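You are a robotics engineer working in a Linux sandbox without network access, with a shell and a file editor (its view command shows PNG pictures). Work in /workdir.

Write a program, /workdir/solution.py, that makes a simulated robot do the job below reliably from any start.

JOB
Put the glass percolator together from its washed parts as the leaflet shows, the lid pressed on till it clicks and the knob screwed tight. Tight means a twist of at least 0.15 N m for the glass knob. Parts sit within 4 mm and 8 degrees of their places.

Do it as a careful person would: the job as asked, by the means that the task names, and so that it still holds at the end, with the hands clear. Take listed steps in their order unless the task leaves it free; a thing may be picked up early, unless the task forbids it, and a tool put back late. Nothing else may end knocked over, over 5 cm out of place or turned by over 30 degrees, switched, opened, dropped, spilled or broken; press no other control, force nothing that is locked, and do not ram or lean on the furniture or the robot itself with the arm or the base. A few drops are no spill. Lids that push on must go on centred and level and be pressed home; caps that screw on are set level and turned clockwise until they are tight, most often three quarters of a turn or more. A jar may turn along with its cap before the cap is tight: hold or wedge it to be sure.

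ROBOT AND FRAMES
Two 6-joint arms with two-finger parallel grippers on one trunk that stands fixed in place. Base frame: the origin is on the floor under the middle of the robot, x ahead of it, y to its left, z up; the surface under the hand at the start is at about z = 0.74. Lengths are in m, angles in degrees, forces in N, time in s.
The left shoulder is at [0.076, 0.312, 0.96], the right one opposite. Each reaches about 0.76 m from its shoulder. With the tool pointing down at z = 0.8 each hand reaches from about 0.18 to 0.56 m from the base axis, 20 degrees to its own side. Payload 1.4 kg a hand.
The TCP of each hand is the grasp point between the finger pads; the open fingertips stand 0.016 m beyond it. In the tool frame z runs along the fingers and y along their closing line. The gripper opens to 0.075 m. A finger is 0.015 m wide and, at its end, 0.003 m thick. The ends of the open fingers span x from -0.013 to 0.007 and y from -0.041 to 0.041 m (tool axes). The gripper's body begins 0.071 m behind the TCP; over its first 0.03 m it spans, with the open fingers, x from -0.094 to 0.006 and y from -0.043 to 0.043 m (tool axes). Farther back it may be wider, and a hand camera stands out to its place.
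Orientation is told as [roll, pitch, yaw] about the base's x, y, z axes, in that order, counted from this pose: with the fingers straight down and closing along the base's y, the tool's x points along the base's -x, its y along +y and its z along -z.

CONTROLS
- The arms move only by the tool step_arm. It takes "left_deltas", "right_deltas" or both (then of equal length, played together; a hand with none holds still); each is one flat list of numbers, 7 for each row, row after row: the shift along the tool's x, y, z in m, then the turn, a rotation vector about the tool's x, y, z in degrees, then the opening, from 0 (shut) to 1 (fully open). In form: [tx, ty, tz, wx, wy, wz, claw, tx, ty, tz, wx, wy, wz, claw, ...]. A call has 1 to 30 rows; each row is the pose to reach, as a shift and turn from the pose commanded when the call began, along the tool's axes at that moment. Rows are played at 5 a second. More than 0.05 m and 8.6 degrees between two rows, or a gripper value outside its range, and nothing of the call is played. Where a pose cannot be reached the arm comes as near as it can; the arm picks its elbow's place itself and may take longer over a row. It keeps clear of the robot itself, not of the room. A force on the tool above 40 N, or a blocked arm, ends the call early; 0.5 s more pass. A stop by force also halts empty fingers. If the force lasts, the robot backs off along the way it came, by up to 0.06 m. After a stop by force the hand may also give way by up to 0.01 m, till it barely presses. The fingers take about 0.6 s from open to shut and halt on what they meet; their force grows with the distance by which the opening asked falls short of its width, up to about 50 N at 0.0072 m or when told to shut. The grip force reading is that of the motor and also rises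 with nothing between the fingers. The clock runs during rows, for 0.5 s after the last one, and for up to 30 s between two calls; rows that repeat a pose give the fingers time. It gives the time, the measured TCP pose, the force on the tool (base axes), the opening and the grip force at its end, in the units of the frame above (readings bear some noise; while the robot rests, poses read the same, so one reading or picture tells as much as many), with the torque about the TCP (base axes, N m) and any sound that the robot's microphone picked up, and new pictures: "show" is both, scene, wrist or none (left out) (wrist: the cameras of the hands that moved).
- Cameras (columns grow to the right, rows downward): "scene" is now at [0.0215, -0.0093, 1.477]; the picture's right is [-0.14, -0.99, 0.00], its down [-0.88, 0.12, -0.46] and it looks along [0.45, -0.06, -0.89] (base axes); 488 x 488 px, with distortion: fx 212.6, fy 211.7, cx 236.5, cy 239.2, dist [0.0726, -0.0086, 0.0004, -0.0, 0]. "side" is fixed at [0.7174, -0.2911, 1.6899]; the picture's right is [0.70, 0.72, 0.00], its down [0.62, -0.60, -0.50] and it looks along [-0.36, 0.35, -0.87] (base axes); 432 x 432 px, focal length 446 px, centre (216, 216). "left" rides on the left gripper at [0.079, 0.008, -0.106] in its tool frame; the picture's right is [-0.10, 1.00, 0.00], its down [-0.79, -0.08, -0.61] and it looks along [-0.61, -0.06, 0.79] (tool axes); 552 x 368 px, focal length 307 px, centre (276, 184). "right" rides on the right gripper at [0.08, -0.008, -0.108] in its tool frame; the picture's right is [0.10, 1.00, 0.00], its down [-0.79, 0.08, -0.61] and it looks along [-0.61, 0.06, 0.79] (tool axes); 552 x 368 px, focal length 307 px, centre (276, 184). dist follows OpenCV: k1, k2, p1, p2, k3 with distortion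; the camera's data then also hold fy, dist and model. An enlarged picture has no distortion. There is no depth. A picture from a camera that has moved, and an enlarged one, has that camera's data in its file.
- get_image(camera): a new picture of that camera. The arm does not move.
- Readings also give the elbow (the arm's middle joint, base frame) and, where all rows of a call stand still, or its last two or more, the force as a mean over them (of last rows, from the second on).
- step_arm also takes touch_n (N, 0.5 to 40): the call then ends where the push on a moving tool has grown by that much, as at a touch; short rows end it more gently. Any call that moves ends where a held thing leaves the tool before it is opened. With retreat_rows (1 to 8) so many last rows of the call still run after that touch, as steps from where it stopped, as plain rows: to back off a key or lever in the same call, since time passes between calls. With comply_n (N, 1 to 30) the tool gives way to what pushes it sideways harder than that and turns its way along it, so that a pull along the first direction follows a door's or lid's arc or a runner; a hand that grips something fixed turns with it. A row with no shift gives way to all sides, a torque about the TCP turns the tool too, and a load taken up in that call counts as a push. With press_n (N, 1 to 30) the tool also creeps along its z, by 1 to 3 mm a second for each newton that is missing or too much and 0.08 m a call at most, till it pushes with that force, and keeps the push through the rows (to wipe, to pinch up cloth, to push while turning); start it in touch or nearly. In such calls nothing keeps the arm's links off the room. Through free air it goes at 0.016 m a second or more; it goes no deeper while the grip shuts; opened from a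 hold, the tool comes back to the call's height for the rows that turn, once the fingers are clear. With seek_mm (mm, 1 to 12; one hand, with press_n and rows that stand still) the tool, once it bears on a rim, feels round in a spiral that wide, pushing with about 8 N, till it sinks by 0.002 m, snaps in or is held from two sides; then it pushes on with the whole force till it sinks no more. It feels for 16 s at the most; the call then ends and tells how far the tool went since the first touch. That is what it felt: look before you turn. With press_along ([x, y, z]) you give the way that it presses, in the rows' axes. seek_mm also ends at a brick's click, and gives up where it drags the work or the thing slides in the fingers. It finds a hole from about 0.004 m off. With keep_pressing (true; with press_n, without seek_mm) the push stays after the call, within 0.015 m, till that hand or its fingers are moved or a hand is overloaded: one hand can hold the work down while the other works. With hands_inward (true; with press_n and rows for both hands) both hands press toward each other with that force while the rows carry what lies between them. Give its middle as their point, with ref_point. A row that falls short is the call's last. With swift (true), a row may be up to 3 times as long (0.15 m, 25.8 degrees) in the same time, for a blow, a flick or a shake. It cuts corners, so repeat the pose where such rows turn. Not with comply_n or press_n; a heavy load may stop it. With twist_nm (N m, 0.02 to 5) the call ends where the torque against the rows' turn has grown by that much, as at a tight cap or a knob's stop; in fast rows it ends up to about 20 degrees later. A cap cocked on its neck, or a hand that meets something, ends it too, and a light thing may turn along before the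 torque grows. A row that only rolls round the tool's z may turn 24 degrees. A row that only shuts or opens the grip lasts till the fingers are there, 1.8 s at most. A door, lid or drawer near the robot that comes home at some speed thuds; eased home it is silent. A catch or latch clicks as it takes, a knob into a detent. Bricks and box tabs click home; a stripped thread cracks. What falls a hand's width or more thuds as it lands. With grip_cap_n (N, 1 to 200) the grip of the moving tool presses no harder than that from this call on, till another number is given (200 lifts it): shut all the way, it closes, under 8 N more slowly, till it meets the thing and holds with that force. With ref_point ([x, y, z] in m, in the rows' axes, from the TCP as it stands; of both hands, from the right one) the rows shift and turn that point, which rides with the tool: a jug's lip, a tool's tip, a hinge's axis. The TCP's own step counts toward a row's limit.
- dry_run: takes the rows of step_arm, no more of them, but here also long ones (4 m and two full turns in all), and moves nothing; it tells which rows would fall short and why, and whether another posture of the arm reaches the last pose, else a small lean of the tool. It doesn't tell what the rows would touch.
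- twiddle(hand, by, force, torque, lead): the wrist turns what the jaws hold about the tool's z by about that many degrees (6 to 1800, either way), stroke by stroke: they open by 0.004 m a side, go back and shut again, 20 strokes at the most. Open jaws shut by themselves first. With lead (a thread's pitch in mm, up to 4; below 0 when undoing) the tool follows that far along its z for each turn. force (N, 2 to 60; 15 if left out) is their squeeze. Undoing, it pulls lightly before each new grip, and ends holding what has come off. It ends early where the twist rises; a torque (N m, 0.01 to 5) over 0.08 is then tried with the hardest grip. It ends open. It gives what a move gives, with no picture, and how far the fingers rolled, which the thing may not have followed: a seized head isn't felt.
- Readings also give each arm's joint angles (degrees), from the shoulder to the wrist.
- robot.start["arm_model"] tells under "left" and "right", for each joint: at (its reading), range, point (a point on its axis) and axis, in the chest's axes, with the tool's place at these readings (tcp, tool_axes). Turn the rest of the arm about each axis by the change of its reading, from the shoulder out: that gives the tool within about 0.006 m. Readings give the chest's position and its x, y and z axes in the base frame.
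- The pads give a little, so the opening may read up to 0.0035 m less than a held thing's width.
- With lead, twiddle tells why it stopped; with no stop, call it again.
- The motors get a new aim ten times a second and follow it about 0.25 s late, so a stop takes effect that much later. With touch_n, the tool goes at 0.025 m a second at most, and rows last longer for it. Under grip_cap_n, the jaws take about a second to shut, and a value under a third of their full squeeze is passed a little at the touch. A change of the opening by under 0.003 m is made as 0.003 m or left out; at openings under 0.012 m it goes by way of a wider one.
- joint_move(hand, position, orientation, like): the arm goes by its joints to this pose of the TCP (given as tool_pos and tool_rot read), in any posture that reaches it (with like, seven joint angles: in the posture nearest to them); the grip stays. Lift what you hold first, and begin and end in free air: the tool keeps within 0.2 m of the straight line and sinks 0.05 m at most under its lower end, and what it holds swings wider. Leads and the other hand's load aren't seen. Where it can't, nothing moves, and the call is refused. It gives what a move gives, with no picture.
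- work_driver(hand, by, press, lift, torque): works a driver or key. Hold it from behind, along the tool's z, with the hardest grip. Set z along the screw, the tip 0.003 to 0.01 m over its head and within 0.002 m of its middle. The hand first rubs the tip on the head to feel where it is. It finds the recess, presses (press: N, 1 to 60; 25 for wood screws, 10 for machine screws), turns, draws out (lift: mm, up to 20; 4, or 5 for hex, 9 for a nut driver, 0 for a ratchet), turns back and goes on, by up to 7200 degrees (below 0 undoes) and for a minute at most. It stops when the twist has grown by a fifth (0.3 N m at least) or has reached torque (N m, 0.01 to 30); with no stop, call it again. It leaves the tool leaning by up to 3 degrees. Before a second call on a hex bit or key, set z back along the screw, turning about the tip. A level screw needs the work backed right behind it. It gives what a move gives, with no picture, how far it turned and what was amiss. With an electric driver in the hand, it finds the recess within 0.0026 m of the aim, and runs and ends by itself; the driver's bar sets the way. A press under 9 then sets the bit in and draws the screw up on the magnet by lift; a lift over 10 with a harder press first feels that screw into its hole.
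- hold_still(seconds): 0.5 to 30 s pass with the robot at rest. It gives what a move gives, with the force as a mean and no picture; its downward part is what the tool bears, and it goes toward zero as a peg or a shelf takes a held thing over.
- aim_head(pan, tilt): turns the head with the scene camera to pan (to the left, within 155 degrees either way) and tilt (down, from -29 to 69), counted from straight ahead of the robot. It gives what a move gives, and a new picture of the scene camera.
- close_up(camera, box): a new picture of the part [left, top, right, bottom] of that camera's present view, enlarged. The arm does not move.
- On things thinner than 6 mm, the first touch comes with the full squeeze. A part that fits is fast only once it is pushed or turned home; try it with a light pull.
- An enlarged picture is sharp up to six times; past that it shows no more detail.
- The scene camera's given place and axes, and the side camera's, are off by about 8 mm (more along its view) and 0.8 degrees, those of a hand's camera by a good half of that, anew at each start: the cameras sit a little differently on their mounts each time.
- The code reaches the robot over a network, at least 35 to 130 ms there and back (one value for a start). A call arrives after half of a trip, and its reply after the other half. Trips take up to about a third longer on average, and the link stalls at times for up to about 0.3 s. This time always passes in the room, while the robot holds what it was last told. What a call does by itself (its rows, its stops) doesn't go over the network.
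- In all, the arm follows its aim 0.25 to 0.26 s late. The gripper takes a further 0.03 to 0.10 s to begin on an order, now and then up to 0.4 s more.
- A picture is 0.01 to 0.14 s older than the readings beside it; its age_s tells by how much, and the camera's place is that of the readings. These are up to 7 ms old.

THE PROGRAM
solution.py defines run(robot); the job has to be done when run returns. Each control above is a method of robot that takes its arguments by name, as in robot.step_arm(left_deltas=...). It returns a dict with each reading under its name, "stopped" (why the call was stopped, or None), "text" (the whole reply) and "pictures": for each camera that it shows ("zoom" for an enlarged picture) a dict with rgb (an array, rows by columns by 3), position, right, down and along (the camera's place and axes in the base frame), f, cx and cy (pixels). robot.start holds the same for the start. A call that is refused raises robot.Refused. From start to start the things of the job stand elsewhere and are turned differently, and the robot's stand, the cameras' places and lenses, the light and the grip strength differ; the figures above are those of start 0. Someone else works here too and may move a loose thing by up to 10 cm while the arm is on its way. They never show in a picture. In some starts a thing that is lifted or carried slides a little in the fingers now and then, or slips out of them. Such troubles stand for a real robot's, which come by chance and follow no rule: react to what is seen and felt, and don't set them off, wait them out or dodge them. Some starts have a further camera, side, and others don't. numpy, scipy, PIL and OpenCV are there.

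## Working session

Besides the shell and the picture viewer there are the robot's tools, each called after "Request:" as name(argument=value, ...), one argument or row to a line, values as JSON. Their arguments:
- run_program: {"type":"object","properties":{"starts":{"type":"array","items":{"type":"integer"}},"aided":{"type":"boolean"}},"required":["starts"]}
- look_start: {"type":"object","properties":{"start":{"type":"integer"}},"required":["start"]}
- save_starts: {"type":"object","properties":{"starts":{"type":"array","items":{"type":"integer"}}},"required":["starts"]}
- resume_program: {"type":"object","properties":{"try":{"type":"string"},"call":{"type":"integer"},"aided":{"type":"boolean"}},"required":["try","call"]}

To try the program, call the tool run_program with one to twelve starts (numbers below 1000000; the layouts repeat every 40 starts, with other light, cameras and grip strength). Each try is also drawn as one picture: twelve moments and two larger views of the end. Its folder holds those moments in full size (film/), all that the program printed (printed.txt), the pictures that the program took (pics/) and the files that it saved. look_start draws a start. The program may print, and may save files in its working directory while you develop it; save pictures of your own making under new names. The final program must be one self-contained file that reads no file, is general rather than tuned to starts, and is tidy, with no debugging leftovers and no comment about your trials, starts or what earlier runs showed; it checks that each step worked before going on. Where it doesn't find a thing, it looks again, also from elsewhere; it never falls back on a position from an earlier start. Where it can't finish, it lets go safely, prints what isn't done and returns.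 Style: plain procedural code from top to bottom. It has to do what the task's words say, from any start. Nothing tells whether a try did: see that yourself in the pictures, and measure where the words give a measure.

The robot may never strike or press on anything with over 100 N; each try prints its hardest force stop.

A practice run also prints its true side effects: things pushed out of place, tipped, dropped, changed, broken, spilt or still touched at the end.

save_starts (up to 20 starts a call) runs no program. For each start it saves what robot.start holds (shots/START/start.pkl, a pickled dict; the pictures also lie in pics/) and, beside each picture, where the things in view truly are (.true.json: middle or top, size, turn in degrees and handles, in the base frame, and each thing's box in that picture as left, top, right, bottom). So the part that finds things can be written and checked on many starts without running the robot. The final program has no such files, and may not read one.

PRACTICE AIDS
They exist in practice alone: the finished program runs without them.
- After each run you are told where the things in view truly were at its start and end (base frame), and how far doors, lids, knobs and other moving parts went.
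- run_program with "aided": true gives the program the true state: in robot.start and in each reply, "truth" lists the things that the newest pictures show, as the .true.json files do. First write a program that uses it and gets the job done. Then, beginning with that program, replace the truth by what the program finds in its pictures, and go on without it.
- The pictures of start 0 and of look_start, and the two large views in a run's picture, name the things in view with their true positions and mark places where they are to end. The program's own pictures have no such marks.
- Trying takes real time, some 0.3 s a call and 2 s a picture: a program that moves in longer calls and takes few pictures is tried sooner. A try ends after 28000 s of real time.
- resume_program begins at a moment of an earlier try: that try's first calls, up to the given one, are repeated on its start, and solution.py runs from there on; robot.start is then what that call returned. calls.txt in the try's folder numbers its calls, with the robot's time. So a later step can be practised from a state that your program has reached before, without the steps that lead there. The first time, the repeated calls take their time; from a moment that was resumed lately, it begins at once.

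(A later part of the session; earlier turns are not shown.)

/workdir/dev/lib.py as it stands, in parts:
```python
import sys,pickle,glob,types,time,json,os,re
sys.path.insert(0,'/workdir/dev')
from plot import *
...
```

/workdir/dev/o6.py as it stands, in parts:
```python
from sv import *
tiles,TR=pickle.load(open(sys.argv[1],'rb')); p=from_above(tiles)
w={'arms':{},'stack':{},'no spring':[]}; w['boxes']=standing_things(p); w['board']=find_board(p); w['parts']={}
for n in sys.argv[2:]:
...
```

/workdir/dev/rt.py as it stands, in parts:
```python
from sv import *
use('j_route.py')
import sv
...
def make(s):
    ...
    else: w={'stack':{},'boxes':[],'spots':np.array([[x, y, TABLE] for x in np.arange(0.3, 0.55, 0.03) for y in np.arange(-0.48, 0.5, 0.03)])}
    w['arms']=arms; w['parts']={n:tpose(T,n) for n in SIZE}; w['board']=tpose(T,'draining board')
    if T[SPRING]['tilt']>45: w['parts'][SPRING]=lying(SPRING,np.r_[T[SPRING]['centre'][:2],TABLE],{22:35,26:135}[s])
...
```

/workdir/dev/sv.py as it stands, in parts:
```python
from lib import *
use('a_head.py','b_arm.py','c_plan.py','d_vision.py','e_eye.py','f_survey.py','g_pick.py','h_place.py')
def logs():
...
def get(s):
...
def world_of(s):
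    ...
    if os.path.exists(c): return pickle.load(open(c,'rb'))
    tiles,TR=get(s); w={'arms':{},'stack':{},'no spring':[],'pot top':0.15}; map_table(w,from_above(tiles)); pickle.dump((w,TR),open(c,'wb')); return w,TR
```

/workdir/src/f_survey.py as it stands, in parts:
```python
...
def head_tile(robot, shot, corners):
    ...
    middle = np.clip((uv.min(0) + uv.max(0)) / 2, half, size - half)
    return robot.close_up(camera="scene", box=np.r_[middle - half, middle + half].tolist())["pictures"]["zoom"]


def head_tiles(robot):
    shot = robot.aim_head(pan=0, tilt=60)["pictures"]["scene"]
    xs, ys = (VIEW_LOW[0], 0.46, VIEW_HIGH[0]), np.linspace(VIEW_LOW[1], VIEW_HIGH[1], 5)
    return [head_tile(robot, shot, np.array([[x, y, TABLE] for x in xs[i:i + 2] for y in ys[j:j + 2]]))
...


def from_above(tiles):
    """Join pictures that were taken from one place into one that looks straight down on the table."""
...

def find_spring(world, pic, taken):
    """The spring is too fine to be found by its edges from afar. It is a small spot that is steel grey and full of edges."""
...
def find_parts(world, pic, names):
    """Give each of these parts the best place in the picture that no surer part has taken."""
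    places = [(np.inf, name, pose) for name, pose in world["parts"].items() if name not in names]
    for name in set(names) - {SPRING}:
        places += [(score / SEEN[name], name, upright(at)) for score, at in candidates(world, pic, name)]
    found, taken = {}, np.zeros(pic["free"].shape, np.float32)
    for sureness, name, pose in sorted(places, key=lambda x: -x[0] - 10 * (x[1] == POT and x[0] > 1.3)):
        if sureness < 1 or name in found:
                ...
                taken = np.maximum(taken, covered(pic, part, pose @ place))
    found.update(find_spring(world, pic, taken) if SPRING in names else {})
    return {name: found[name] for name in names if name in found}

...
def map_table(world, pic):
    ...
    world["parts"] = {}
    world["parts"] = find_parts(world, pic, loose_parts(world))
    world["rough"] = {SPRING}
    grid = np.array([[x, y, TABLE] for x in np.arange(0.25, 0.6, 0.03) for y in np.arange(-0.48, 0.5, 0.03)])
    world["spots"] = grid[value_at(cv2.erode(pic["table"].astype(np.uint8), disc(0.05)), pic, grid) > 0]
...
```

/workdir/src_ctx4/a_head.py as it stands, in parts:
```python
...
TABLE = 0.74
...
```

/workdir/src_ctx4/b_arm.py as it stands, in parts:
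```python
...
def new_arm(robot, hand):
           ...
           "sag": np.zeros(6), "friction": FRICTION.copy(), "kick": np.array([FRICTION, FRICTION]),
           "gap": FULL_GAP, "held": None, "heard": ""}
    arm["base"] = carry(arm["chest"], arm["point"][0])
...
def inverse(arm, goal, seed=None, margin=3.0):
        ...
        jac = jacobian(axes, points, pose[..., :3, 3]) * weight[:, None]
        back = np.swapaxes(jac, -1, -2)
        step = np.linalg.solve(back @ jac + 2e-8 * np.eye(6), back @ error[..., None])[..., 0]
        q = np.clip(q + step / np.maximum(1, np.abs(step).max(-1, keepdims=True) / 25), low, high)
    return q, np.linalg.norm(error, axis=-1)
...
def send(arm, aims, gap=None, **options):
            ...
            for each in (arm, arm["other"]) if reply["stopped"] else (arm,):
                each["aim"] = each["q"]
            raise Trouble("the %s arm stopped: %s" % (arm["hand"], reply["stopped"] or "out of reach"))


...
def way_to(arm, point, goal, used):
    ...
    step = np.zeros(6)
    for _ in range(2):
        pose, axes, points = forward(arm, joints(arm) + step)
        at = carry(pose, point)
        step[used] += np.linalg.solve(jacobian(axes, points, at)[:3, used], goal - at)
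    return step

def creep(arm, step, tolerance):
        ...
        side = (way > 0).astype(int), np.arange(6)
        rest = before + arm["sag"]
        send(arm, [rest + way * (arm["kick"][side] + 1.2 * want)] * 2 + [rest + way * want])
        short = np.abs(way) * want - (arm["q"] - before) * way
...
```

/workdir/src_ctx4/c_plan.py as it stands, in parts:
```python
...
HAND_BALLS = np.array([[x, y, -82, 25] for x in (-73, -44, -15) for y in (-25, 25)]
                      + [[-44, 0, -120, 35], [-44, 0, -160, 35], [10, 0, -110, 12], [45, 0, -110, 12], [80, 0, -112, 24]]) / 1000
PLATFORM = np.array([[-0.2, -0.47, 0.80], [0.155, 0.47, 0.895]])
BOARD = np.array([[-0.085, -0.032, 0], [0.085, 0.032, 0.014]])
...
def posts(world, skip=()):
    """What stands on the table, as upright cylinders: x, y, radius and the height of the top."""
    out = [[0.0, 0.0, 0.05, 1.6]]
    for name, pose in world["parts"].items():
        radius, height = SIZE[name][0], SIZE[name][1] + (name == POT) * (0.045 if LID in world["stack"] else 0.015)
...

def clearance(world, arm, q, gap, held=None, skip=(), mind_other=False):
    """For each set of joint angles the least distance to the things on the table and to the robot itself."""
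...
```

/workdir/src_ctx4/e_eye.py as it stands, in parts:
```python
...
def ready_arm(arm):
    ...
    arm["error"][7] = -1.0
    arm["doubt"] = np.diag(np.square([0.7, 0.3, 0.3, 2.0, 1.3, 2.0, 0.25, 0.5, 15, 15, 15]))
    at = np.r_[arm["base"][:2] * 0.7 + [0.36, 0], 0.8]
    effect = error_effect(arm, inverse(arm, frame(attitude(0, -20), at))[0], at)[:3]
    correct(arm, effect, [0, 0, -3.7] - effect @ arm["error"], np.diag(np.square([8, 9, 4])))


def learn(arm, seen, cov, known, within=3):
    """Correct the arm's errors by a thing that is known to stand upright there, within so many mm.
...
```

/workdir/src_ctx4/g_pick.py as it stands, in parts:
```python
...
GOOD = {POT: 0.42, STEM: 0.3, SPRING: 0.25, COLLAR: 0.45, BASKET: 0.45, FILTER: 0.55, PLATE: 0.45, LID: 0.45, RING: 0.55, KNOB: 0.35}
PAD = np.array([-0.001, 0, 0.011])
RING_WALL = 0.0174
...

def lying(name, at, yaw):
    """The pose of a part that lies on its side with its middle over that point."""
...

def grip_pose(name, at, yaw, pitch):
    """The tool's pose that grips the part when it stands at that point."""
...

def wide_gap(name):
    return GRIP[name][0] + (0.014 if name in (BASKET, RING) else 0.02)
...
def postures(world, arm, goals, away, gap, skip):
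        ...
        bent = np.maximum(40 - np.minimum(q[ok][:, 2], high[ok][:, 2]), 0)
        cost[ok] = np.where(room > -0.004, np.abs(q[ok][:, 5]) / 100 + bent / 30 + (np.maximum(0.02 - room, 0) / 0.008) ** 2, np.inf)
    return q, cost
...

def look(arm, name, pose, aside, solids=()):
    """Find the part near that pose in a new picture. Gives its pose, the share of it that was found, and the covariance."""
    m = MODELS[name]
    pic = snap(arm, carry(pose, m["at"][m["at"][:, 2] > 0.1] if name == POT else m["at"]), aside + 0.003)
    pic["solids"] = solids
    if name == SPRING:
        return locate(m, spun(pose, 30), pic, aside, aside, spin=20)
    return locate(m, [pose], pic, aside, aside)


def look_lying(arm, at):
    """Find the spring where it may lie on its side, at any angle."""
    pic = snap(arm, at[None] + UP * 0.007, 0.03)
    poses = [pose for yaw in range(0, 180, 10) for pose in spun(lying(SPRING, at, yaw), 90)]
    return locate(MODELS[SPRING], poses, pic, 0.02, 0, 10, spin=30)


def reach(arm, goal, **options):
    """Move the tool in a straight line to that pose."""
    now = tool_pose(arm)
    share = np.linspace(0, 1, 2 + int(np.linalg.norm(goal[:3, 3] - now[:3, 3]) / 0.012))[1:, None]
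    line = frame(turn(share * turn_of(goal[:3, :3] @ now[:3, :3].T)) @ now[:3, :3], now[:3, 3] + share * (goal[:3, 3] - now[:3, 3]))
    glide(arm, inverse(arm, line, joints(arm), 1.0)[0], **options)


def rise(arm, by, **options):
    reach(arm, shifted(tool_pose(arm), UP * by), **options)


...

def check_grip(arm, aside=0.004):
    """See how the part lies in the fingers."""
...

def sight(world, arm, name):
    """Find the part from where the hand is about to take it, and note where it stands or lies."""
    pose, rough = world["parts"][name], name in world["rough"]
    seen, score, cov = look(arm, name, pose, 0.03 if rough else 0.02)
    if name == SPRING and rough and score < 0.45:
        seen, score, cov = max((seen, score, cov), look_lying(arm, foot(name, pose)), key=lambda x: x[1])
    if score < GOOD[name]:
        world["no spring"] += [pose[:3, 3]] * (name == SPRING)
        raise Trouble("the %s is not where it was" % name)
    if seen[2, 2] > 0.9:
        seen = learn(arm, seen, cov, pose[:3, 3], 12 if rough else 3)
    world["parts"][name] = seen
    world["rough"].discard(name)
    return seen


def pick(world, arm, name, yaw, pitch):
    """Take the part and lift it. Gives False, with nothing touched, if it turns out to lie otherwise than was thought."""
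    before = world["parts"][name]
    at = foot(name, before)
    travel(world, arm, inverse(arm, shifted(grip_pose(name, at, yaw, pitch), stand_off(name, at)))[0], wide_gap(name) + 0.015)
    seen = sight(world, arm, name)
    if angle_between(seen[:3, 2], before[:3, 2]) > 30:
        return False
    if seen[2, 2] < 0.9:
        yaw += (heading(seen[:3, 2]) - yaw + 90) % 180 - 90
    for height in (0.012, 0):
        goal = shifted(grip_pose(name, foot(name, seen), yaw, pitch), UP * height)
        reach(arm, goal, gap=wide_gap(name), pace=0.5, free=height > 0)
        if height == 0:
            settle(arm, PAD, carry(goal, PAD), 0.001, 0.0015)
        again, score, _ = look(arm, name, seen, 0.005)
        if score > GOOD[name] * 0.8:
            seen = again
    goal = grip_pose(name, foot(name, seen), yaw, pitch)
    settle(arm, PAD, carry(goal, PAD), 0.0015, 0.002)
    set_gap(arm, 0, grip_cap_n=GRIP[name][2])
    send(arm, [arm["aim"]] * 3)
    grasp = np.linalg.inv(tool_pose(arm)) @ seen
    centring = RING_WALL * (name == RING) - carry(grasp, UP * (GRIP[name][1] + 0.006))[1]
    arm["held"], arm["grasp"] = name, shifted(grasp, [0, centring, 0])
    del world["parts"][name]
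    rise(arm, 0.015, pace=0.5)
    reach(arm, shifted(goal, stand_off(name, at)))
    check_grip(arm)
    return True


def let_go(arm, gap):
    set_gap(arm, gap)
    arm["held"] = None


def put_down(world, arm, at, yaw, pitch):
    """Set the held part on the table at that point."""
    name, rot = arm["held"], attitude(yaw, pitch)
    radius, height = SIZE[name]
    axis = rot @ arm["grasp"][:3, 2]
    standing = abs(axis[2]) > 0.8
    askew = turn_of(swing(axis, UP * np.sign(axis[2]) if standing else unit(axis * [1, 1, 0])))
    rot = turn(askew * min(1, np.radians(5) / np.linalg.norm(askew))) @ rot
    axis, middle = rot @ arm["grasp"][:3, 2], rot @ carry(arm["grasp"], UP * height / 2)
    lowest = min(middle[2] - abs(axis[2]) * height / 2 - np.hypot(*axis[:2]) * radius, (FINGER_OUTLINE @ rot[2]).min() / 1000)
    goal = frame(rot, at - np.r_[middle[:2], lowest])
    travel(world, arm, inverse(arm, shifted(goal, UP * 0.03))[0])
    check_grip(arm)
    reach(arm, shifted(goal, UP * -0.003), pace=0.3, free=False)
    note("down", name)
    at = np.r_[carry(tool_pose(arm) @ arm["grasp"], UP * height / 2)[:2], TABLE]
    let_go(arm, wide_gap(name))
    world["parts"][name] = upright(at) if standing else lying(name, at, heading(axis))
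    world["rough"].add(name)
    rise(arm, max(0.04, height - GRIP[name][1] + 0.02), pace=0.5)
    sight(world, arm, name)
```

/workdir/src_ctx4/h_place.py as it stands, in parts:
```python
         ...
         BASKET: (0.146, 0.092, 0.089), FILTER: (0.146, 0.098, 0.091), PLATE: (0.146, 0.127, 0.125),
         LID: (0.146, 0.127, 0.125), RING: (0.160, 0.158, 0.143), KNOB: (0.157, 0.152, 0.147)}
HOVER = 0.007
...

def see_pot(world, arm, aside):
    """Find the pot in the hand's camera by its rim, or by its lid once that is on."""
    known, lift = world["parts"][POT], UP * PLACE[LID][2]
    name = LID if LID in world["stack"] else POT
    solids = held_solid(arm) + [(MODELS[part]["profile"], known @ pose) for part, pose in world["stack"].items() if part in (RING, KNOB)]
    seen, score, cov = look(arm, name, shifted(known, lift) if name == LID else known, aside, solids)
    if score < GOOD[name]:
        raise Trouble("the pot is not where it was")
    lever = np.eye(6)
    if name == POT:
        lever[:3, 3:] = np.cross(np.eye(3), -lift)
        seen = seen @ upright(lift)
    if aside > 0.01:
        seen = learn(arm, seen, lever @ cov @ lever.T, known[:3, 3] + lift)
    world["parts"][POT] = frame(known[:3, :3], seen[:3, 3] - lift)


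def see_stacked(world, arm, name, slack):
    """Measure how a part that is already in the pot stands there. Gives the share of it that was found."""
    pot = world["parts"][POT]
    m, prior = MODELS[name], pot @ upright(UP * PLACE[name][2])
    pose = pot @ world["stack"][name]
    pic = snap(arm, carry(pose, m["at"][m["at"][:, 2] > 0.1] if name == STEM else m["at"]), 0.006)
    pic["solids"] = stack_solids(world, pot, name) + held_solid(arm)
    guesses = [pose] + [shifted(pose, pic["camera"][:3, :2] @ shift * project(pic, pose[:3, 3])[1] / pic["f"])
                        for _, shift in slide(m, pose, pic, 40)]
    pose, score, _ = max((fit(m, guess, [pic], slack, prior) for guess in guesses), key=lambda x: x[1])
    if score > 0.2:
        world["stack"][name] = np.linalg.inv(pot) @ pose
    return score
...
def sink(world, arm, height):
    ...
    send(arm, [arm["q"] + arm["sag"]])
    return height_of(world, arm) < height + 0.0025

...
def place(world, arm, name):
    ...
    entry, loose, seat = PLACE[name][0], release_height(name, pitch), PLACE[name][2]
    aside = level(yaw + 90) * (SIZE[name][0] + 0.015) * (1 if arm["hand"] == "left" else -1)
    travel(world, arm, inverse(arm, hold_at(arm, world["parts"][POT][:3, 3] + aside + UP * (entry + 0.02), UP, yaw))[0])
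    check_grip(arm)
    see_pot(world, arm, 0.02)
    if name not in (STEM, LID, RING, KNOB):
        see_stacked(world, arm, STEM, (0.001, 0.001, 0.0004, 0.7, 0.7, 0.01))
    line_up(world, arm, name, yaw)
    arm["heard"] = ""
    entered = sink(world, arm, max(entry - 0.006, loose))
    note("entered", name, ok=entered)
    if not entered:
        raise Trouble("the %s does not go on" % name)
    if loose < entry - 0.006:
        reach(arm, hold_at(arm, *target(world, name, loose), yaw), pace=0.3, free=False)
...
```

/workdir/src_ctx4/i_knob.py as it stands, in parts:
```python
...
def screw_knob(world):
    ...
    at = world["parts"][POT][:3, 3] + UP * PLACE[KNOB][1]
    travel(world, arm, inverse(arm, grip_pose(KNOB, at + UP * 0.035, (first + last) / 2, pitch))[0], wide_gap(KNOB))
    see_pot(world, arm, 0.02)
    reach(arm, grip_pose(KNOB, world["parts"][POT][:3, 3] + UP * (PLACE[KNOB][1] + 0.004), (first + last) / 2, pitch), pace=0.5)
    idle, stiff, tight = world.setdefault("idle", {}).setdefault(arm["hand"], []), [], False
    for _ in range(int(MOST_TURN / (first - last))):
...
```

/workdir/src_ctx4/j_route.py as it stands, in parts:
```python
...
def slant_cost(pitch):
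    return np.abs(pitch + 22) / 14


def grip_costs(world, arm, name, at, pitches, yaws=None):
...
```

```bash
cd /workdir; cat > dev/ed.py <<'E'
def sub(f,a,b,n=1):
    s=open('/workdir/src/'+f).read(); assert s.count(a)>=1,(f,a); assert n==0 or s.count(a)==1,('many',f,a); open('/workdir/src/'+f,'w').write(s.replace(a,b))
def fn(f,name,new):
    """replace a top-level function"""
    import re
    s=open('/workdir/src/'+f).read(); m=re.search(r'^def %s\(.*?(?=^\S|\Z)'%name,s,re.S|re.M); assert m,(f,name)
    tail='\n\n\n' if m.end()<len(s) else '\n'
    open('/workdir/src/'+f,'w').write(s[:m.start()]+(new.strip('\n')+tail if new.strip() else '')+s[m.end():])
E
cat > tmp/e1.py <<'E'
import sys; sys.path.insert(0,'/workdir/dev')
from ed import *
sub('b_arm.py','''        back = np.swapaxes(jac, -1, -2)
        step = np.linalg.solve(back @ jac + 2e-8 * np.eye(6), back @ error[..., None])[..., 0]
''','''        for _ in range(2):
            back = np.swapaxes(jac, -1, -2)
            step = np.linalg.solve(back @ jac + 2e-8 * np.eye(6), back @ error[..., None])[..., 0]
            jac = jac * ~((q <= low) & (step < 0) | (q >= high) & (step > 0))[..., None, :]
''')
sub('b_arm.py','''"gap": FULL_GAP, "held": None, "heard": ""}''','''"gap": FULL_GAP, "held": None, "heard": "", "blocked": False}''')
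sub('b_arm.py','''                each["aim"] = each["q"]
''','''                each["aim"] = each["q"]
            arm["blocked"] |= not reply["stopped"]
''')
sub('b_arm.py','''        rest = before + arm["sag"]
''','''        rest = np.where(way == 0, goal, before) + arm["sag"]
''')
sub('c_plan.py','[45, 0, -110, 12], [80, 0, -112, 24]]','[45, 0, -110, 12], [83, 0, -116, 22]]')
sub('c_plan.py','PLATFORM = np.array([[-0.2, -0.47, 0.80], [0.155, 0.47, 0.895]])','PLATFORM = np.array([[-0.2, -0.43, 0.798], [0.155, 0.43, 0.848]])')
sub('c_plan.py','    out = [[0.0, 0.0, 0.05, 1.6]]\n','    out = [[0.0, 0.0, 0.0, 0.0]]\n')
fn('c_plan.py','clearance','''
def post_distance(points, stand):
    aside = np.linalg.norm(points[..., None, :2] - stand[:, :2], axis=-1) - stand[:, 2]
    above = points[..., None, 2] - stand[:, 3]
    return (np.hypot(np.maximum(aside, 0), np.maximum(above, 0)) + np.minimum(np.maximum(aside, above), 0)).min(-1)


def clearance(world, arm, q, gap, held=None, skip=(), mind_other=False):
    """For each set of joint angles the least distance to the things on the table and to the robot itself."""
    centres, radii = body_balls(arm, q, gap, held)
    other, own = arm["other"], carry(np.linalg.inv(arm["drift"]), centres)
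    trunk = np.array([[0, 0, 0.05, 1.6], [*arm["base"][:2], 0.047, 1.01], [*other["base"][:2], 0.05, 1.25]])
    room = np.minimum(post_distance(own, trunk), box_distance(own, *PLATFORM)) - world["margin"]
    room = np.minimum(room, post_distance(centres, posts(world, skip)))
    for pose, low, high in world["boxes"]:
        room = np.minimum(room, box_distance(carry(np.linalg.inv(pose), centres), low, high))
    # The table is no hindrance to the fingers and what they hold.
    rest = np.r_[np.zeros(2 * len(FINGER_BALLS)), np.ones(len(HAND_BALLS)), np.zeros(0 if held is None else len(held)), np.ones(7)]
    room = np.minimum(room, centres[..., 2] - TABLE + 0.04 * (1 - rest))
    if world["board"] is not None:
        on_board = any(world["parts"][name][2, 3] > TABLE + 0.01 for name in skip if name in world["parts"])
        above = box_distance(carry(np.linalg.inv(world["board"]), centres), *BOARD)
        room = np.minimum(room, above + 0.04 * (1 - rest) * on_board)
    if mind_other:
        far, far_radii = (x[2 * len(FINGER_BALLS) - 1:] for x in body_balls(other, joints(other), other["gap"]))
        room = np.minimum(room, (np.linalg.norm(centres[..., None, :] - far, axis=-1) - far_radii - 0.02).min(-1))
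    return (room - radii).min(-1)


def crowding(room):
    """The cost of having only so much room."""
    return np.where(room > -0.004, (np.maximum(0.02 - room, 0) / 0.008) ** 2, np.inf)
''')
sub('g_pick.py','np.where(room > -0.004, np.abs(q[ok][:, 5]) / 100 + bent / 30 + (np.maximum(0.02 - room, 0) / 0.008) ** 2, np.inf)','np.abs(q[ok][:, 5]) / 100 + bent / 30 + crowding(room)')
sub('e_eye.py','np.diag(np.square([8, 9, 4])))','np.diag(np.square([16, 16, 4])))')
sub('e_eye.py','0.25, 0.5, 15, 15, 15]))','0.25, 0.5, 25, 25, 15]))')
sub('e_eye.py','def learn(arm,','''def unsure(arm, at):
    """How far aside from a known point of the table the hand may truly be."""
    effect = error_effect(arm, joints(arm), at)[:2]
    return 0.012 + 2.3 * np.sqrt(np.linalg.eigvalsh(effect @ arm["doubt"] @ effect.T).max()) / 1000


def learn(arm,''')
sub('x_dev.py',"'stack':{},'no spring':[]}","'stack':{},'not at':{},'margin':0.016}")
E
python3 tmp/e1.py; sed -i "s/'no spring':\[\]/'not at':{},'margin':0.016/" dev/sv.py dev/o6.py; sed -i "s/w\['arms'\]=arms;/w['arms']=arms; w['margin']=0.016;/" dev/rt.py; ls runs/030_start4/pics | head -30; ls runs/030_start4/pics | wc -l
```

```text
000_left.json
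000_left.png
000_right.json
000_right.png
000_scene.json
000_scene.png
000_side.json
000_side.png
002_zoom.json
002_zoom.png
004_zoom.json
004_zoom.png
006_zoom.json
006_zoom.png
009_zoom.json
009_zoom.png
014_scene.json
014_scene.png
015_zoom.json
015_zoom.png
016_zoom.json
016_zoom.png
017_zoom.json
017_zoom.png
018_zoom.json
018_zoom.png
019_zoom.json
019_zoom.png
020_zoom.json
020_zoom.png
740
```

```bash
cd /workdir; cat > tmp/e2.py <<'E'
import sys; sys.path.insert(0,'/workdir/dev')
from ed import *
# ---- survey
sub('f_survey.py','''def head_tiles(robot):
    shot''','''def head_tiles(robot):
    """Enlarged pictures of the whole table."""
    shot''')
sub('f_survey.py','''    return robot.close_up(camera="scene", box=np.r_[middle - half, middle + half].tolist())["pictures"]["zoom"]''',
'''    return prepare(robot.close_up(camera="scene", box=np.r_[middle - half, middle + half].tolist())["pictures"]["zoom"])''')
fn('f_survey.py','from_above','''
def from_above(tiles, table=None):
    """Join pictures that were taken from one place into one that looks straight down on the table.
    The table's extent is found in it unless that is given."""
    eye = tiles[0]["camera"][:3, 3]
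    rows, columns = np.rint((VIEW_HIGH - VIEW_LOW) * VIEW_SCALE).astype(int)
    cy, cx = (VIEW_HIGH - eye[:2]) * VIEW_SCALE + 0.5
    rgb, best = np.zeros((rows, columns, 3), np.uint8), np.zeros((rows, columns))
    points = np.dstack(np.broadcast_arrays(VIEW_HIGH[0] - np.arange(rows)[:, None] / VIEW_SCALE,
                                           VIEW_HIGH[1] - np.arange(columns) / VIEW_SCALE, TABLE))
    for tile in tiles:
        uv = project(tile, points)[0].astype(np.float32)
        inside = np.minimum(uv, np.array(tile["rgb"].shape[1::-1]) - 1 - uv).min(2)
        inside *= cv2.remap(tile["free"].astype(np.uint8), uv, None, cv2.INTER_NEAREST)
        rgb[inside > best] = cv2.remap(tile["rgb"], uv, None, cv2.INTER_CUBIC)[inside > best]
        best = np.maximum(best, inside)
    pic = prepare({"rgb": rgb, "position": eye, "right": [0, -1, 0], "down": [-1, 0, 0], "along": -UP,
                   "f": VIEW_SCALE * (eye[2] - TABLE), "cx": cx, "cy": cy})
    pic["free"] = cv2.erode((best > 0).astype(np.uint8), disc(0.003)) > 0
    pic["grain"] = float(np.median(np.hypot(pic["gx"], pic["gy"])[pic["free"]][::7].sum(1))) * 0.7
    see_table(pic)
    if table is not None:
        pic["table"] = table & pic["free"]
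    return pic
''')
fn('f_survey.py','find_spring','''
def odd_spots(world, pic, taken, name):
    """Places that nothing known accounts for and that are of the part's size, the likeliest first.
    The spring, too fine to be found by its edges from afar, is a spot that is steel grey and full of edges."""
    left = (taken < 1) & pic["table"]
    busy = left * np.minimum(np.hypot(pic["gx"][..., 0], pic["gy"][..., 0]) / (0.04 * pic["lab"][..., 0] + 3 * pic["grain"]), 1)
    strange = left & ~pic["bare"]
    if name == SPRING:
        cues = strange & (pic["warm"] > 0) & (pic["warm"] < 0.32), busy
    else:
        wood = np.zeros(taken.shape, np.uint8)
        if world["board"] is not None:
            corners = carry(world["board"], BOARD[np.indices((2, 2, 2)).reshape(3, -1).T, np.arange(3)] * [1.05, 1.15, 1])
            cv2.fillConvexPoly(wood, cv2.convexHull(project(pic, corners)[0].astype(np.int32)), 1)
        cues = np.where(wood, 0.7 * busy, np.maximum(strange, busy)),
    radius = max(0.0055, 0.65 * SIZE[name][0])
    kernel = np.pad(disc(radius) / disc(radius).sum(), (len(disc(3 * radius)) - len(disc(radius))) // 2)
    kernel -= 0.6 * disc(3 * radius) / disc(3 * radius).sum()
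    score = np.prod([np.maximum(cv2.filter2D(cue.astype(np.float32), -1, kernel), 0) for cue in cues], axis=0) ** (1 / len(cues))
    score *= (1 - taken) * cv2.erode(pic["table"].astype(np.uint8), disc(0.008))
    v, u = np.nonzero((score >= cv2.dilate(score, disc(0.012))) & (score > 0.4))
    spots = onto_plane(pic, np.c_[u, v][np.argsort(-score[v, u])], TABLE + min(SIZE[name][1] / 2, 0.018))
    return [np.r_[at[:2], rests_on(world, name, at)] for at in spots if not ruled_out(world, name, at)]


def ruled_out(world, name, at):
    """Has a hand already looked for the part there in vain?"""
    return any(part == name and np.hypot(*(at - spot)[:2]) < 0.02 for part, spot in world["not at"])
''')
sub('f_survey.py','''    """Give each of these parts the best place in the picture that no surer part has taken."""''',
'''    """Give each of these parts the best place in the picture that no surer part has taken.
    Also gives how much of each pixel is accounted for by them."""''')
sub('f_survey.py','''in candidates(world, pic, name)]
''','''in candidates(world, pic, name)
                   if not ruled_out(world, name, at)]
''')
sub('f_survey.py','''    found.update(find_spring(world, pic, taken) if SPRING in names else {})
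    return {name: found[name] for name in names if name in found}''','''    return {name: found[name] for name in names if name in found}, taken''')
sub('f_survey.py','''    world["parts"] = find_parts(world, pic, loose_parts(world))
    world["rough"] = {SPRING}
''','''    world["parts"], taken = find_parts(world, pic, loose_parts(world))
    world["view"], world["rough"] = (pic, taken), {SPRING}
    for at in odd_spots(world, pic, taken, SPRING)[:SPRING in loose_parts(world)]:
        world["parts"][SPRING] = upright(at)
''')
# ---- pick
s=open('src/g_pick.py').read()
a=s.index('def lying('); b=s.index('def grip_pose(')
s=s[:a]+'''def standing(pose):
    return pose[2, 2] > 0.9


def heart(name):
    """The point on the part's axis round which the most of it lies."""
    return UP * min(SIZE[name][1] / 2, 0.018)


def lowest(name, rot):
    """How far the part reaches down from its origin when it is turned like this."""
    profile = MODELS[name]["profile"] if name != SPRING else np.array([[0.0065, 0], [0.0065, 0.018]])
    return (profile @ [-np.hypot(*rot[:2, 2]), rot[2, 2]]).min()


def resting(name, at, yaw, tilt):
    """The pose of a part that rests with its heart over that point and its top tilted toward that yaw."""
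    rot = Rotation.from_euler("yz", [tilt, yaw], degrees=True).as_matrix()
    return frame(rot, at - np.r_[(rot @ heart(name))[:2], lowest(name, rot)])


def foot(name, pose):
    """The point that a grip of the part is reckoned from: the middle of its underside, if it stands."""
    if standing(pose) or name not in TIPPED:
        return pose[:3, 3]
    at = carry(pose, UP * TIPPED[name][1])
    return np.r_[at[:2], max(at[2] - 0.007, pose[2, 3] + lowest(name, pose[:3, :3]) + 0.0015) - GRIP[name][1]]


'''+s[b:]
s=s.replace('''PAD = np''','''# For a part that has tipped over: the tilts at which it rests, where along its axis it is gripped and its width there,
# and from how far askew it falls into the next better rest.
TIPPED = {STEM: ((100,), 0.095, 0.0078, 22), SPRING: ((90,), 0.009, 0.013, 15), COLLAR: ((90,), 0.0045, 0.020, 45),
          BASKET: ((90, 180), 0.018, 0.060, 28), FILTER: ((131, 180), 0.001, 0.053, 65),
          PLATE: ((148, 180), 0.001, 0.059, 72), KNOB: ((90, 180), 0.010, 0.038, 25)}
PAD = np''',1)
open('src/g_pick.py','w').write(s)
fn('g_pick.py','wide_gap','''
def wide_gap(name, stands=True):
    return GRIP[name][0] + (0.014 if name in (BASKET, RING) else 0.02) if stands else min(TIPPED[name][2] + 0.02, FULL_GAP)
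''')
fn('g_pick.py','spun','''
def vantage(world, arm, goals, points, aside, gap):
    """Joint angles from which the hand's camera takes in these points and so much round them: for the first of these
    tool poses that will do, or for one that is farther back or leans less."""
    poses, cost = [], []
    for rank, goal in enumerate(goals):
        for back in (0, 0.025, 0.05, 0.08):
            for lean in (0, 10, 20):
                poses.append(frame(turn(goal[:3, 1] * np.radians(lean)) @ goal[:3, :3], goal[:3, 3] - back * np.cross(goal[:3, 1], UP)))
                cost.append(0.3 * rank + back / 0.06 + lean / 15)
    q, miss = inverse(arm, np.array(poses))
    around = (points[:, None] + aside * level(np.arange(0, 360, 90))).reshape(-1, 3)
    for k, pose in enumerate(poses):
        uv = project(dict(arm["lens"], camera=pose @ arm["mount"]), around)[0]
        cost[k] += min(np.maximum(np.maximum(-uv, uv - arm["lens"]["size"]), 0).max() / 15, 20)
    cost += np.minimum(crowding(clearance(world, arm, q, gap, load(arm))), 50) + 1000 * (miss > 0.002)
    if cost.min() > 50:
        raise Trouble("the %s hand has no room to look" % arm["hand"])
    return q[cost.argmin()]


def spun(pose, step):
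    return [pose @ frame(turn(UP * np.radians(angle)), np.zeros(3)) for angle in range(0, 360, step)]
''')
fn('g_pick.py','look','''
def look(arm, name, pose, aside, solids=()):
    """Find the part near that pose in a new picture. Gives its pose, the share of it that was found, and the covariance."""
    m = MODELS[name]
    pic = snap(arm, carry(pose, m["at"][m["at"][:, 2] > 0.1] if name == POT else m["at"]), aside + 0.003)
    pic["solids"] = solids
    if name == SPRING:
        return locate(m, spun(pose, 30), pic, aside, aside, spin=20)
    found = locate(m, [pose], pic, aside, aside)
    if aside > 0.01 and found[1] < GOOD[name] + 0.15:
        middle = carry(pose, m["at"].mean(0))
        rots = turn(level(np.arange(0, 360, 45)) * np.radians(4))
        again = locate(m, frame(rots, middle - rots @ middle) @ pose, pic, aside, aside, 8)
        return max(found, again, key=lambda x: x[1])
    # Of two fits that are about as good, the one that is nearer to what was expected is kept.
    near = fit(m, pose, [pic], (0.01, 0.01, 0.01, 6, 6, 0.01), reaches=(4, 3, 2, 2))
    return near if near[1] > found[1] - 0.05 else found
''')
fn('g_pick.py','look_lying','''
def look_tipped(arm, name, at, aside):
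    """Find the part near that point where it may have tipped over, at any angle."""
    pic = snap(arm, at[None] + heart(name), aside + max(SIZE[name]))
    poses = [resting(name, at, yaw, tilt) for tilt in TIPPED[name][0]
             for yaw in range(0, 180 if name == SPRING else 360, 360 if tilt == 180 else 5 if name == STEM else 10)]
    if name == SPRING:
        return locate(MODELS[name], [each for pose in poses for each in spun(pose, 90)], pic, aside, 0, 10, spin=30)
    return locate(MODELS[name], poses, pic, aside, 0, 12)
''')
fn('g_pick.py','reach','''
def reach(arm, goal, **options):
    """Move the tool in a straight line to that pose, or as near to it as the joints allow."""
    now = tool_pose(arm)
    share = np.linspace(0, 1, 2 + int(np.linalg.norm(goal[:3, 3] - now[:3, 3]) / 0.012))[1:, None]
    line = frame(turn(share * turn_of(goal[:3, :3] @ now[:3, :3].T)) @ now[:3, :3], now[:3, 3] + share * (goal[:3, 3] - now[:3, 3]))
    path, miss = inverse(arm, line, joints(arm), 1.0)
    if miss.max() > 0.015:
        raise Trouble("the %s hand does not reach so far" % arm["hand"])
    glide(arm, path, **options)
''')
fn('g_pick.py','check_grip','''
def check_grip(arm):
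    """See how the part lies in the fingers."""
    name = arm["held"]
    if arm["opening"] < GRIP[name][0] * 0.6 - 0.002:
        raise Trouble("the %s is not in the fingers" % name)
    pose, score, _ = look(arm, name, tool_pose(arm) @ arm["grasp"], 0.004)
    if score < GOOD[name] + 0.08:
        pose, score, _ = max((pose, score, _), look(arm, name, tool_pose(arm) @ arm["grasp"], 0.02), key=lambda x: x[1])
    if score < GOOD[name] * 0.7:
        raise Trouble("the %s is not to be seen in the fingers" % name)
    arm["grasp"] = np.linalg.inv(tool_pose(arm)) @ pose
''')
fn('g_pick.py','sight','''
def sight(world, arm, name):
    """Find the part from where the hand is about to take it, and note where it stands or lies."""
    pose, rough = world["parts"][name], name in world["rough"]
    aside = unsure(arm, pose[:3, 3]) + 0.008 * rough
    seen, score, cov = look(arm, name, pose, aside)
    if name in TIPPED and score < GOOD[name] + 0.2 * rough:
        at = carry(pose, heart(name))
        tipped = look_tipped(arm, name, np.r_[at[:2], rests_on(world, name, at)], aside)
        seen, score, cov = tipped if tipped[1] > score + 0.03 else (seen, score, cov)
    if score < GOOD[name]:
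        world["not at"].append((name, pose[:3, 3]))
        del world["parts"][name]
        raise Trouble("the %s is not where it was" % name)
    if standing(seen) and standing(pose):
        seen = learn(arm, seen, cov, pose[:3, 3], 12 if rough else 3)
    world["parts"][name] = seen
    world["rough"].discard(name)
    return seen
''')
fn('g_pick.py','pick','''
def pick(world, arm, name, yaw, pitch):
    """Take the part and lift it. Gives False, with nothing touched, if it turns out to lie otherwise than was thought."""
    before = world["parts"][name]
    at, gap = foot(name, before), wide_gap(name, standing(before))
    above = shifted(grip_pose(name, at, yaw, pitch), stand_off(name, at))
    points, wider = carry(before, MODELS[name]["at"][::9]), min(gap + 0.015, FULL_GAP)
    travel(world, arm, vantage(world, arm, [above], points, unsure(arm, at) / 2, wider), wider)
    seen = sight(world, arm, name)
    if angle_between(seen[:3, 2], before[:3, 2]) > 30:
        return False
    if 0.25 < np.hypot(*seen[:2, 2]) and not standing(seen):
        yaw += (heading(seen[:3, 2]) - yaw + 90) % 180 - 90
    above = shifted(grip_pose(name, foot(name, seen), yaw, pitch), stand_off(name, at))
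    if np.linalg.norm(above - tool_pose(arm)) > 0.2 or np.hypot(*(above - tool_pose(arm))[:2, 3]) > 0.015:
        reach(arm, above)
    for height in (0.012, 0):
        goal = shifted(grip_pose(name, foot(name, seen), yaw, pitch), UP * height)
        reach(arm, goal, gap=gap, pace=0.5, free=height > 0)
        if height == 0:
            settle(arm, PAD, carry(goal, PAD), 0.001, 0.0015)
        again, score, _ = look(arm, name, seen, 0.006)
        if score < GOOD[name] * 0.7:
            raise Trouble("the %s is not under the hand" % name)
        seen = again
    goal = grip_pose(name, foot(name, seen), yaw, pitch)
    settle(arm, PAD, carry(goal, PAD), 0.0015, 0.002)
    set_gap(arm, 0, grip_cap_n=GRIP[name][2])
    send(arm, [arm["aim"]] * 3)
    grasp = np.linalg.inv(tool_pose(arm)) @ seen
    centring = RING_WALL * (name == RING) - carry(grasp, UP * (GRIP[name][1] + 0.006))[1]
    arm["held"], arm["grasp"] = name, shifted(grasp, [0, centring, 0])
    del world["parts"][name]
    world["not at"], world["lifted"] = [], name
    rise(arm, 0.015, pace=0.5)
    reach(arm, shifted(goal, stand_off(name, at)))
    check_grip(arm)
    return True
''')
fn('g_pick.py','put_down','''
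def put_down(world, arm, at, yaw, pitch):
    """Set the held part on the table at that point."""
    name, rot = arm["held"], attitude(yaw, pitch)
    axis = rot @ arm["grasp"][:3, 2]
    if abs(axis[2]) > 0.8:
        askew = turn_of(swing(axis, UP * np.sign(axis[2])))
        rot = turn(askew * min(1, np.radians(5) / np.linalg.norm(askew))) @ rot
    held = frame(rot, np.zeros(3)) @ arm["grasp"]
    low = min(held[2, 3] + lowest(name, held[:3, :3]), (FINGER_OUTLINE @ rot[2]).min() / 1000)
    goal = frame(rot, at - np.r_[carry(held, heart(name))[:2], low])
    travel(world, arm, inverse(arm, shifted(goal, UP * 0.03))[0])
    reach(arm, shifted(goal, UP * -0.003), pace=0.3, free=False)
    note("down", name)
    held = tool_pose(arm) @ arm["grasp"]
    let_go(arm, min(arm["opening"] + (0.014 if name in (BASKET, RING) else 0.02), FULL_GAP))
    tilt = min(angle_between(held[:3, 2], way) for way in ((UP, -UP) if name in (SPRING, COLLAR) else (UP,)))
    rest = 0 if name not in TIPPED or tilt < TIPPED[name][3] + 10 else TIPPED[name][0][0]
    world["parts"][name] = resting(name, np.r_[carry(held, heart(name))[:2], TABLE], heading(held[:3, 2]), rest)
    world["rough"].add(name)
    rise(arm, max(0.04, TABLE + max(SIZE[name]) + 0.035 - tool_pose(arm)[2, 3]), pace=0.5)
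''')
# ---- place
fn('h_place.py','see_pot','''
def see_pot(world, arm, aside):
    """Find the pot in the hand's camera by its rim, or by its lid once that is on."""
    known, lift = world["parts"][POT], UP * PLACE[LID][2]
    name = LID if LID in world["stack"] else POT
    solids = held_solid(arm) + [(MODELS[part]["profile"], known @ pose) for part, pose in world["stack"].items() if part in (RING, KNOB)]
    for window in (aside, aside + 0.012):
        seen, score, cov = look(arm, name, shifted(known, lift) if name == LID else known, window, solids)
        if score > GOOD[name]:
            break
    else:
        raise Trouble("the pot is not where it was")
    lever = np.eye(6)
    if name == POT:
        lever[:3, 3:] = np.cross(np.eye(3), -lift)
        seen = seen @ upright(lift)
    if aside > 0.01:
        seen = learn(arm, seen, lever @ cov @ lever.T, known[:3, 3] + lift)
    world["parts"][POT] = frame(known[:3, :3], seen[:3, 3] - lift)


def come_to_pot(world, arm, goals, gap=None):
    """Move to one of these tool poses, or near it, and find the pot from there."""
    rim = world["parts"][POT][:3, 3] + UP * SIZE[POT][1]
    travel(world, arm, vantage(world, arm, goals, rim[None], SIZE[POT][0] + unsure(arm, rim) / 2, gap or arm["opening"]), gap)
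    if arm["held"]:
        check_grip(arm)
    see_pot(world, arm, unsure(arm, rim))
''')
fn('h_place.py','line_up','''
def line_up(world, arm, name, yaw, entry):
    """Bring the part over its place, so that a turn of the shoulder alone will thread it on at that height."""
    enough = {STEM: 0.002, LID: 0.0008, KNOB: 0.0009}.get(name, 0.0006)
    reach(arm, hold_at(arm, *target(world, name, entry + HOVER), yaw), pace=0.5)
    for _ in range(10):
        check_grip(arm)
        see_pot(world, arm, 0.005)
        at, axis = target(world, name, entry)
        held = tool_pose(arm) @ arm["grasp"]
        step = way_to(arm, arm["grasp"][:3, 3], at, [0, 1, 3])
        miss = np.abs(step[[0, 3]] * [0.0075, 0.0043]).max()
        note("line", name, step=step[[0, 1, 3]], miss=miss * 1000, q=arm["q"])
        if held[2, 3] < at[2] + 0.002 or angle_between(held[:3, 2], axis) > (8 if name == RING else 3.5):
            rise(arm, 0.012, pace=0.5)
            reach(arm, hold_at(arm, *target(world, name, entry + HOVER), yaw), pace=0.3)
        elif miss < enough:
            return
        else:
            creep(arm, step * [1, 0, 1, 1, 1, 1], np.array([0.04, 9, 9, 0.09, 9, 9]))
    if miss > enough + 0.001:
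        raise Trouble("the %s cannot be lined up" % name)
''')
sub('h_place.py','''    aside = level(yaw + 90) * (SIZE[name][0] + 0.015) * (1 if arm["hand"] == "left" else -1)
    travel(world, arm, inverse(arm, hold_at(arm, world["parts"][POT][:3, 3] + aside + UP * (entry + 0.02), UP, yaw))[0])
    check_grip(arm)
    see_pot(world, arm, 0.02)
    if name not in (STEM, LID, RING, KNOB):
        see_stacked(world, arm, STEM, (0.001, 0.001, 0.0004, 0.7, 0.7, 0.01))
    line_up(world, arm, name, yaw)
''','''    aside = level(yaw + 90) * (SIZE[name][0] + 0.015) * (1 if arm["hand"] == "left" else -1)
    above = world["parts"][POT][:3, 3] + UP * (entry + 0.025)
    come_to_pot(world, arm, [hold_at(arm, above + side * aside, UP, yaw) for side in (1, -1, 0)])
    if name not in (STEM, LID, RING, KNOB):
        see_stacked(world, arm, STEM, (0.001, 0.001, 0.0004, 0.7, 0.7, 0.01))
    above = target(world, name, entry + 0.02)
    reach(arm, hold_at(arm, *above, yaw), pace=0.7)
    if name == STEM:
        # The stem's foot has room in the pot, and hides the rim less once it is in there.
        settle(arm, arm["grasp"][:3, 3], above[0], 0.002, 0.01)
        entry = 0.03
    line_up(world, arm, name, yaw, entry)
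''')
sub('h_place.py','    return height_of(world, arm) < height + 0.0025','    return height_of(world, arm) < height + 0.003')
sub('h_place.py','KNOB: (0.157, 0.152, 0.147)','KNOB: (0.157, 0.1525, 0.147)')
sub('i_knob.py','''    travel(world, arm, inverse(arm, grip_pose(KNOB, at + UP * 0.035, (first + last) / 2, pitch))[0], wide_gap(KNOB))
    see_pot(world, arm, 0.02)
    reach(arm, grip_pose(KNOB, world["parts"][POT][:3, 3] + UP * (PLACE[KNOB][1] + 0.004), (first + last) / 2, pitch), pace=0.5)
''','''    come_to_pot(world, arm, [grip_pose(KNOB, at + UP * 0.035, (first + last) / 2, pitch)], wide_gap(KNOB))
    for height in (0.035, 0.004):
        reach(arm, grip_pose(KNOB, world["parts"][POT][:3, 3] + UP * (PLACE[KNOB][1] + height), (first + last) / 2, pitch), pace=0.5)
''')
# ---- route
sub('j_route.py','def grip_costs(world, arm, name, at, pitches, yaws=None):','def grip_costs(world, arm, name, at, pitches, yaws=None, stands=True):')
sub('j_route.py','wide_gap(name), (name,))[1]','wide_gap(name, stands), (name,))[1]')
fn('j_route.py','route','''
def moves_standing(world, name):
    """The ways to take a standing part: into the pot or, where that is awkward, first to a better place."""
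    at, places = world["parts"][name][:3, 3], place_costs(world, name)
    takes = [(arm, *(x[0] for x in grip_costs(world, arm, name, at[None], PITCHES))) for arm in world["arms"].values()]
    moves = [(cost[PITCHES == pitch][0] + onward, arm, yaws[PITCHES == pitch][0], pitch, None)
             for arm, yaws, cost in takes for pitch, onward in zip(PLACE_PITCHES, places[arm["hand"]])]
    if min(move[0] for move in moves) > 3.5:
        spots, onward = rate_spots(world, name, at)
        for arm, yaws, cost in takes:
            cost = cost + slant_cost(PITCHES) + 1
            for k in np.argsort(cost)[:min(2, np.isfinite(cost).sum())]:
                value, goal = best_spot(world, arm, name, PITCHES[k], spots, onward)
                moves.append((cost[k] + value, arm, yaws[k], PITCHES[k], goal))
    return moves


def moves_tipped(world, name):
    """The ways to take a part that has tipped over: to turn it up, or first to lay it where there is room for that."""
    pose, (rests, _, _, askew) = world["parts"][name], TIPPED[name]
    at, tilt, moves = foot(name, pose), angle_between(pose[:3, 2], UP), []
    spots, onward = rate_spots(world, name, at)
    flat = tilt > 170
    for arm in world["arms"].values():
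        for way in (1, -1):
            along = None if flat else heading(way * pose[:3, 2])[None]
            yaws, cost = (x[0] for x in grip_costs(world, arm, name, at[None], PITCHES, along, False))
            for sign in (1, -1) if flat or name in (SPRING, COLLAR) else (way,):
                wanted = PITCHES - sign * (tilt - 90 * flat)
                pitches = np.clip(wanted, PITCHES[0], PITCHES[-1])
                total = cost + np.where(np.abs(wanted - pitches) < askew, 4 * np.abs(wanted - pitches) / askew, np.inf)
                for k in np.argsort(total)[:min(2, np.isfinite(total).sum())]:
                    value, goal = best_spot(world, arm, name, pitches[k], spots, onward)
                    moves.append((total[k] + value, arm, yaws[k], PITCHES[k], goal))
            k = (cost + slant_cost(PITCHES)).argmin()
            if cost[k] < np.inf:
                roomy = 20 + 20 * np.abs(np.hypot(*(spots - arm["base"])[:, :2].T) - 0.42)
                value, goal = best_spot(world, arm, name, PITCHES[k], spots, roomy)
                moves.append((cost[k] + value, arm, yaws[k], PITCHES[k], goal))
    return moves


def route(world, name):
    """The next move for a part on the table: the arm, its yaw and pitch to take it with, and where it goes.
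    That is None for the pot; else it is a point on the table, with the hand's yaw and pitch there."""
    tipped = name in TIPPED and not standing(world["parts"][name])
    best = min(moves_tipped(world, name) if tipped else moves_standing(world, name), key=lambda x: x[0], default=[np.inf])
    if best[0] == np.inf:
        raise Trouble("no hand can take the %s where it is" % name)
    note("route", name, cost=best[0], left=best[1]["hand"] == "left", yaw=best[2], pitch=best[3], goal=np.r_[best[4][0], best[4][1:]] if best[4] else 0)
    return best[1:]
''')
sub('j_route.py','''    return np.abs(pitch + 22) / 14''','''    return np.abs(pitch + 22) / 14 + np.maximum(-34 - pitch, 0) / 8''')
sub('x_dev.py',"'not at':{}","'not at':[],'lifted':None")
E
python3 tmp/e2.py; sed -i "s/'not at':{}/'not at':[]/" dev/sv.py dev/o6.py; sed -i 's/tiles,TR=get(s); w=/tiles,TR=get(s); tiles=[t if "camera" in t else prepare(t) for t in tiles]; w=/' dev/sv.py; cat dev/sv.py | tail -4
```

```text
def world_of(s):
    c='/workdir/tmp/w%d.pkl'%s
    if os.path.exists(c): return pickle.load(open(c,'rb'))
    tiles,TR=get(s); tiles=[t if "camera" in t else prepare(t) for t in tiles]; w={'arms':{},'stack':{},'not at':[],'margin':0.016,'pot top':0.15}; map_table(w,from_above(tiles)); pickle.dump((w,TR),open(c,'wb')); return w,TR
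```

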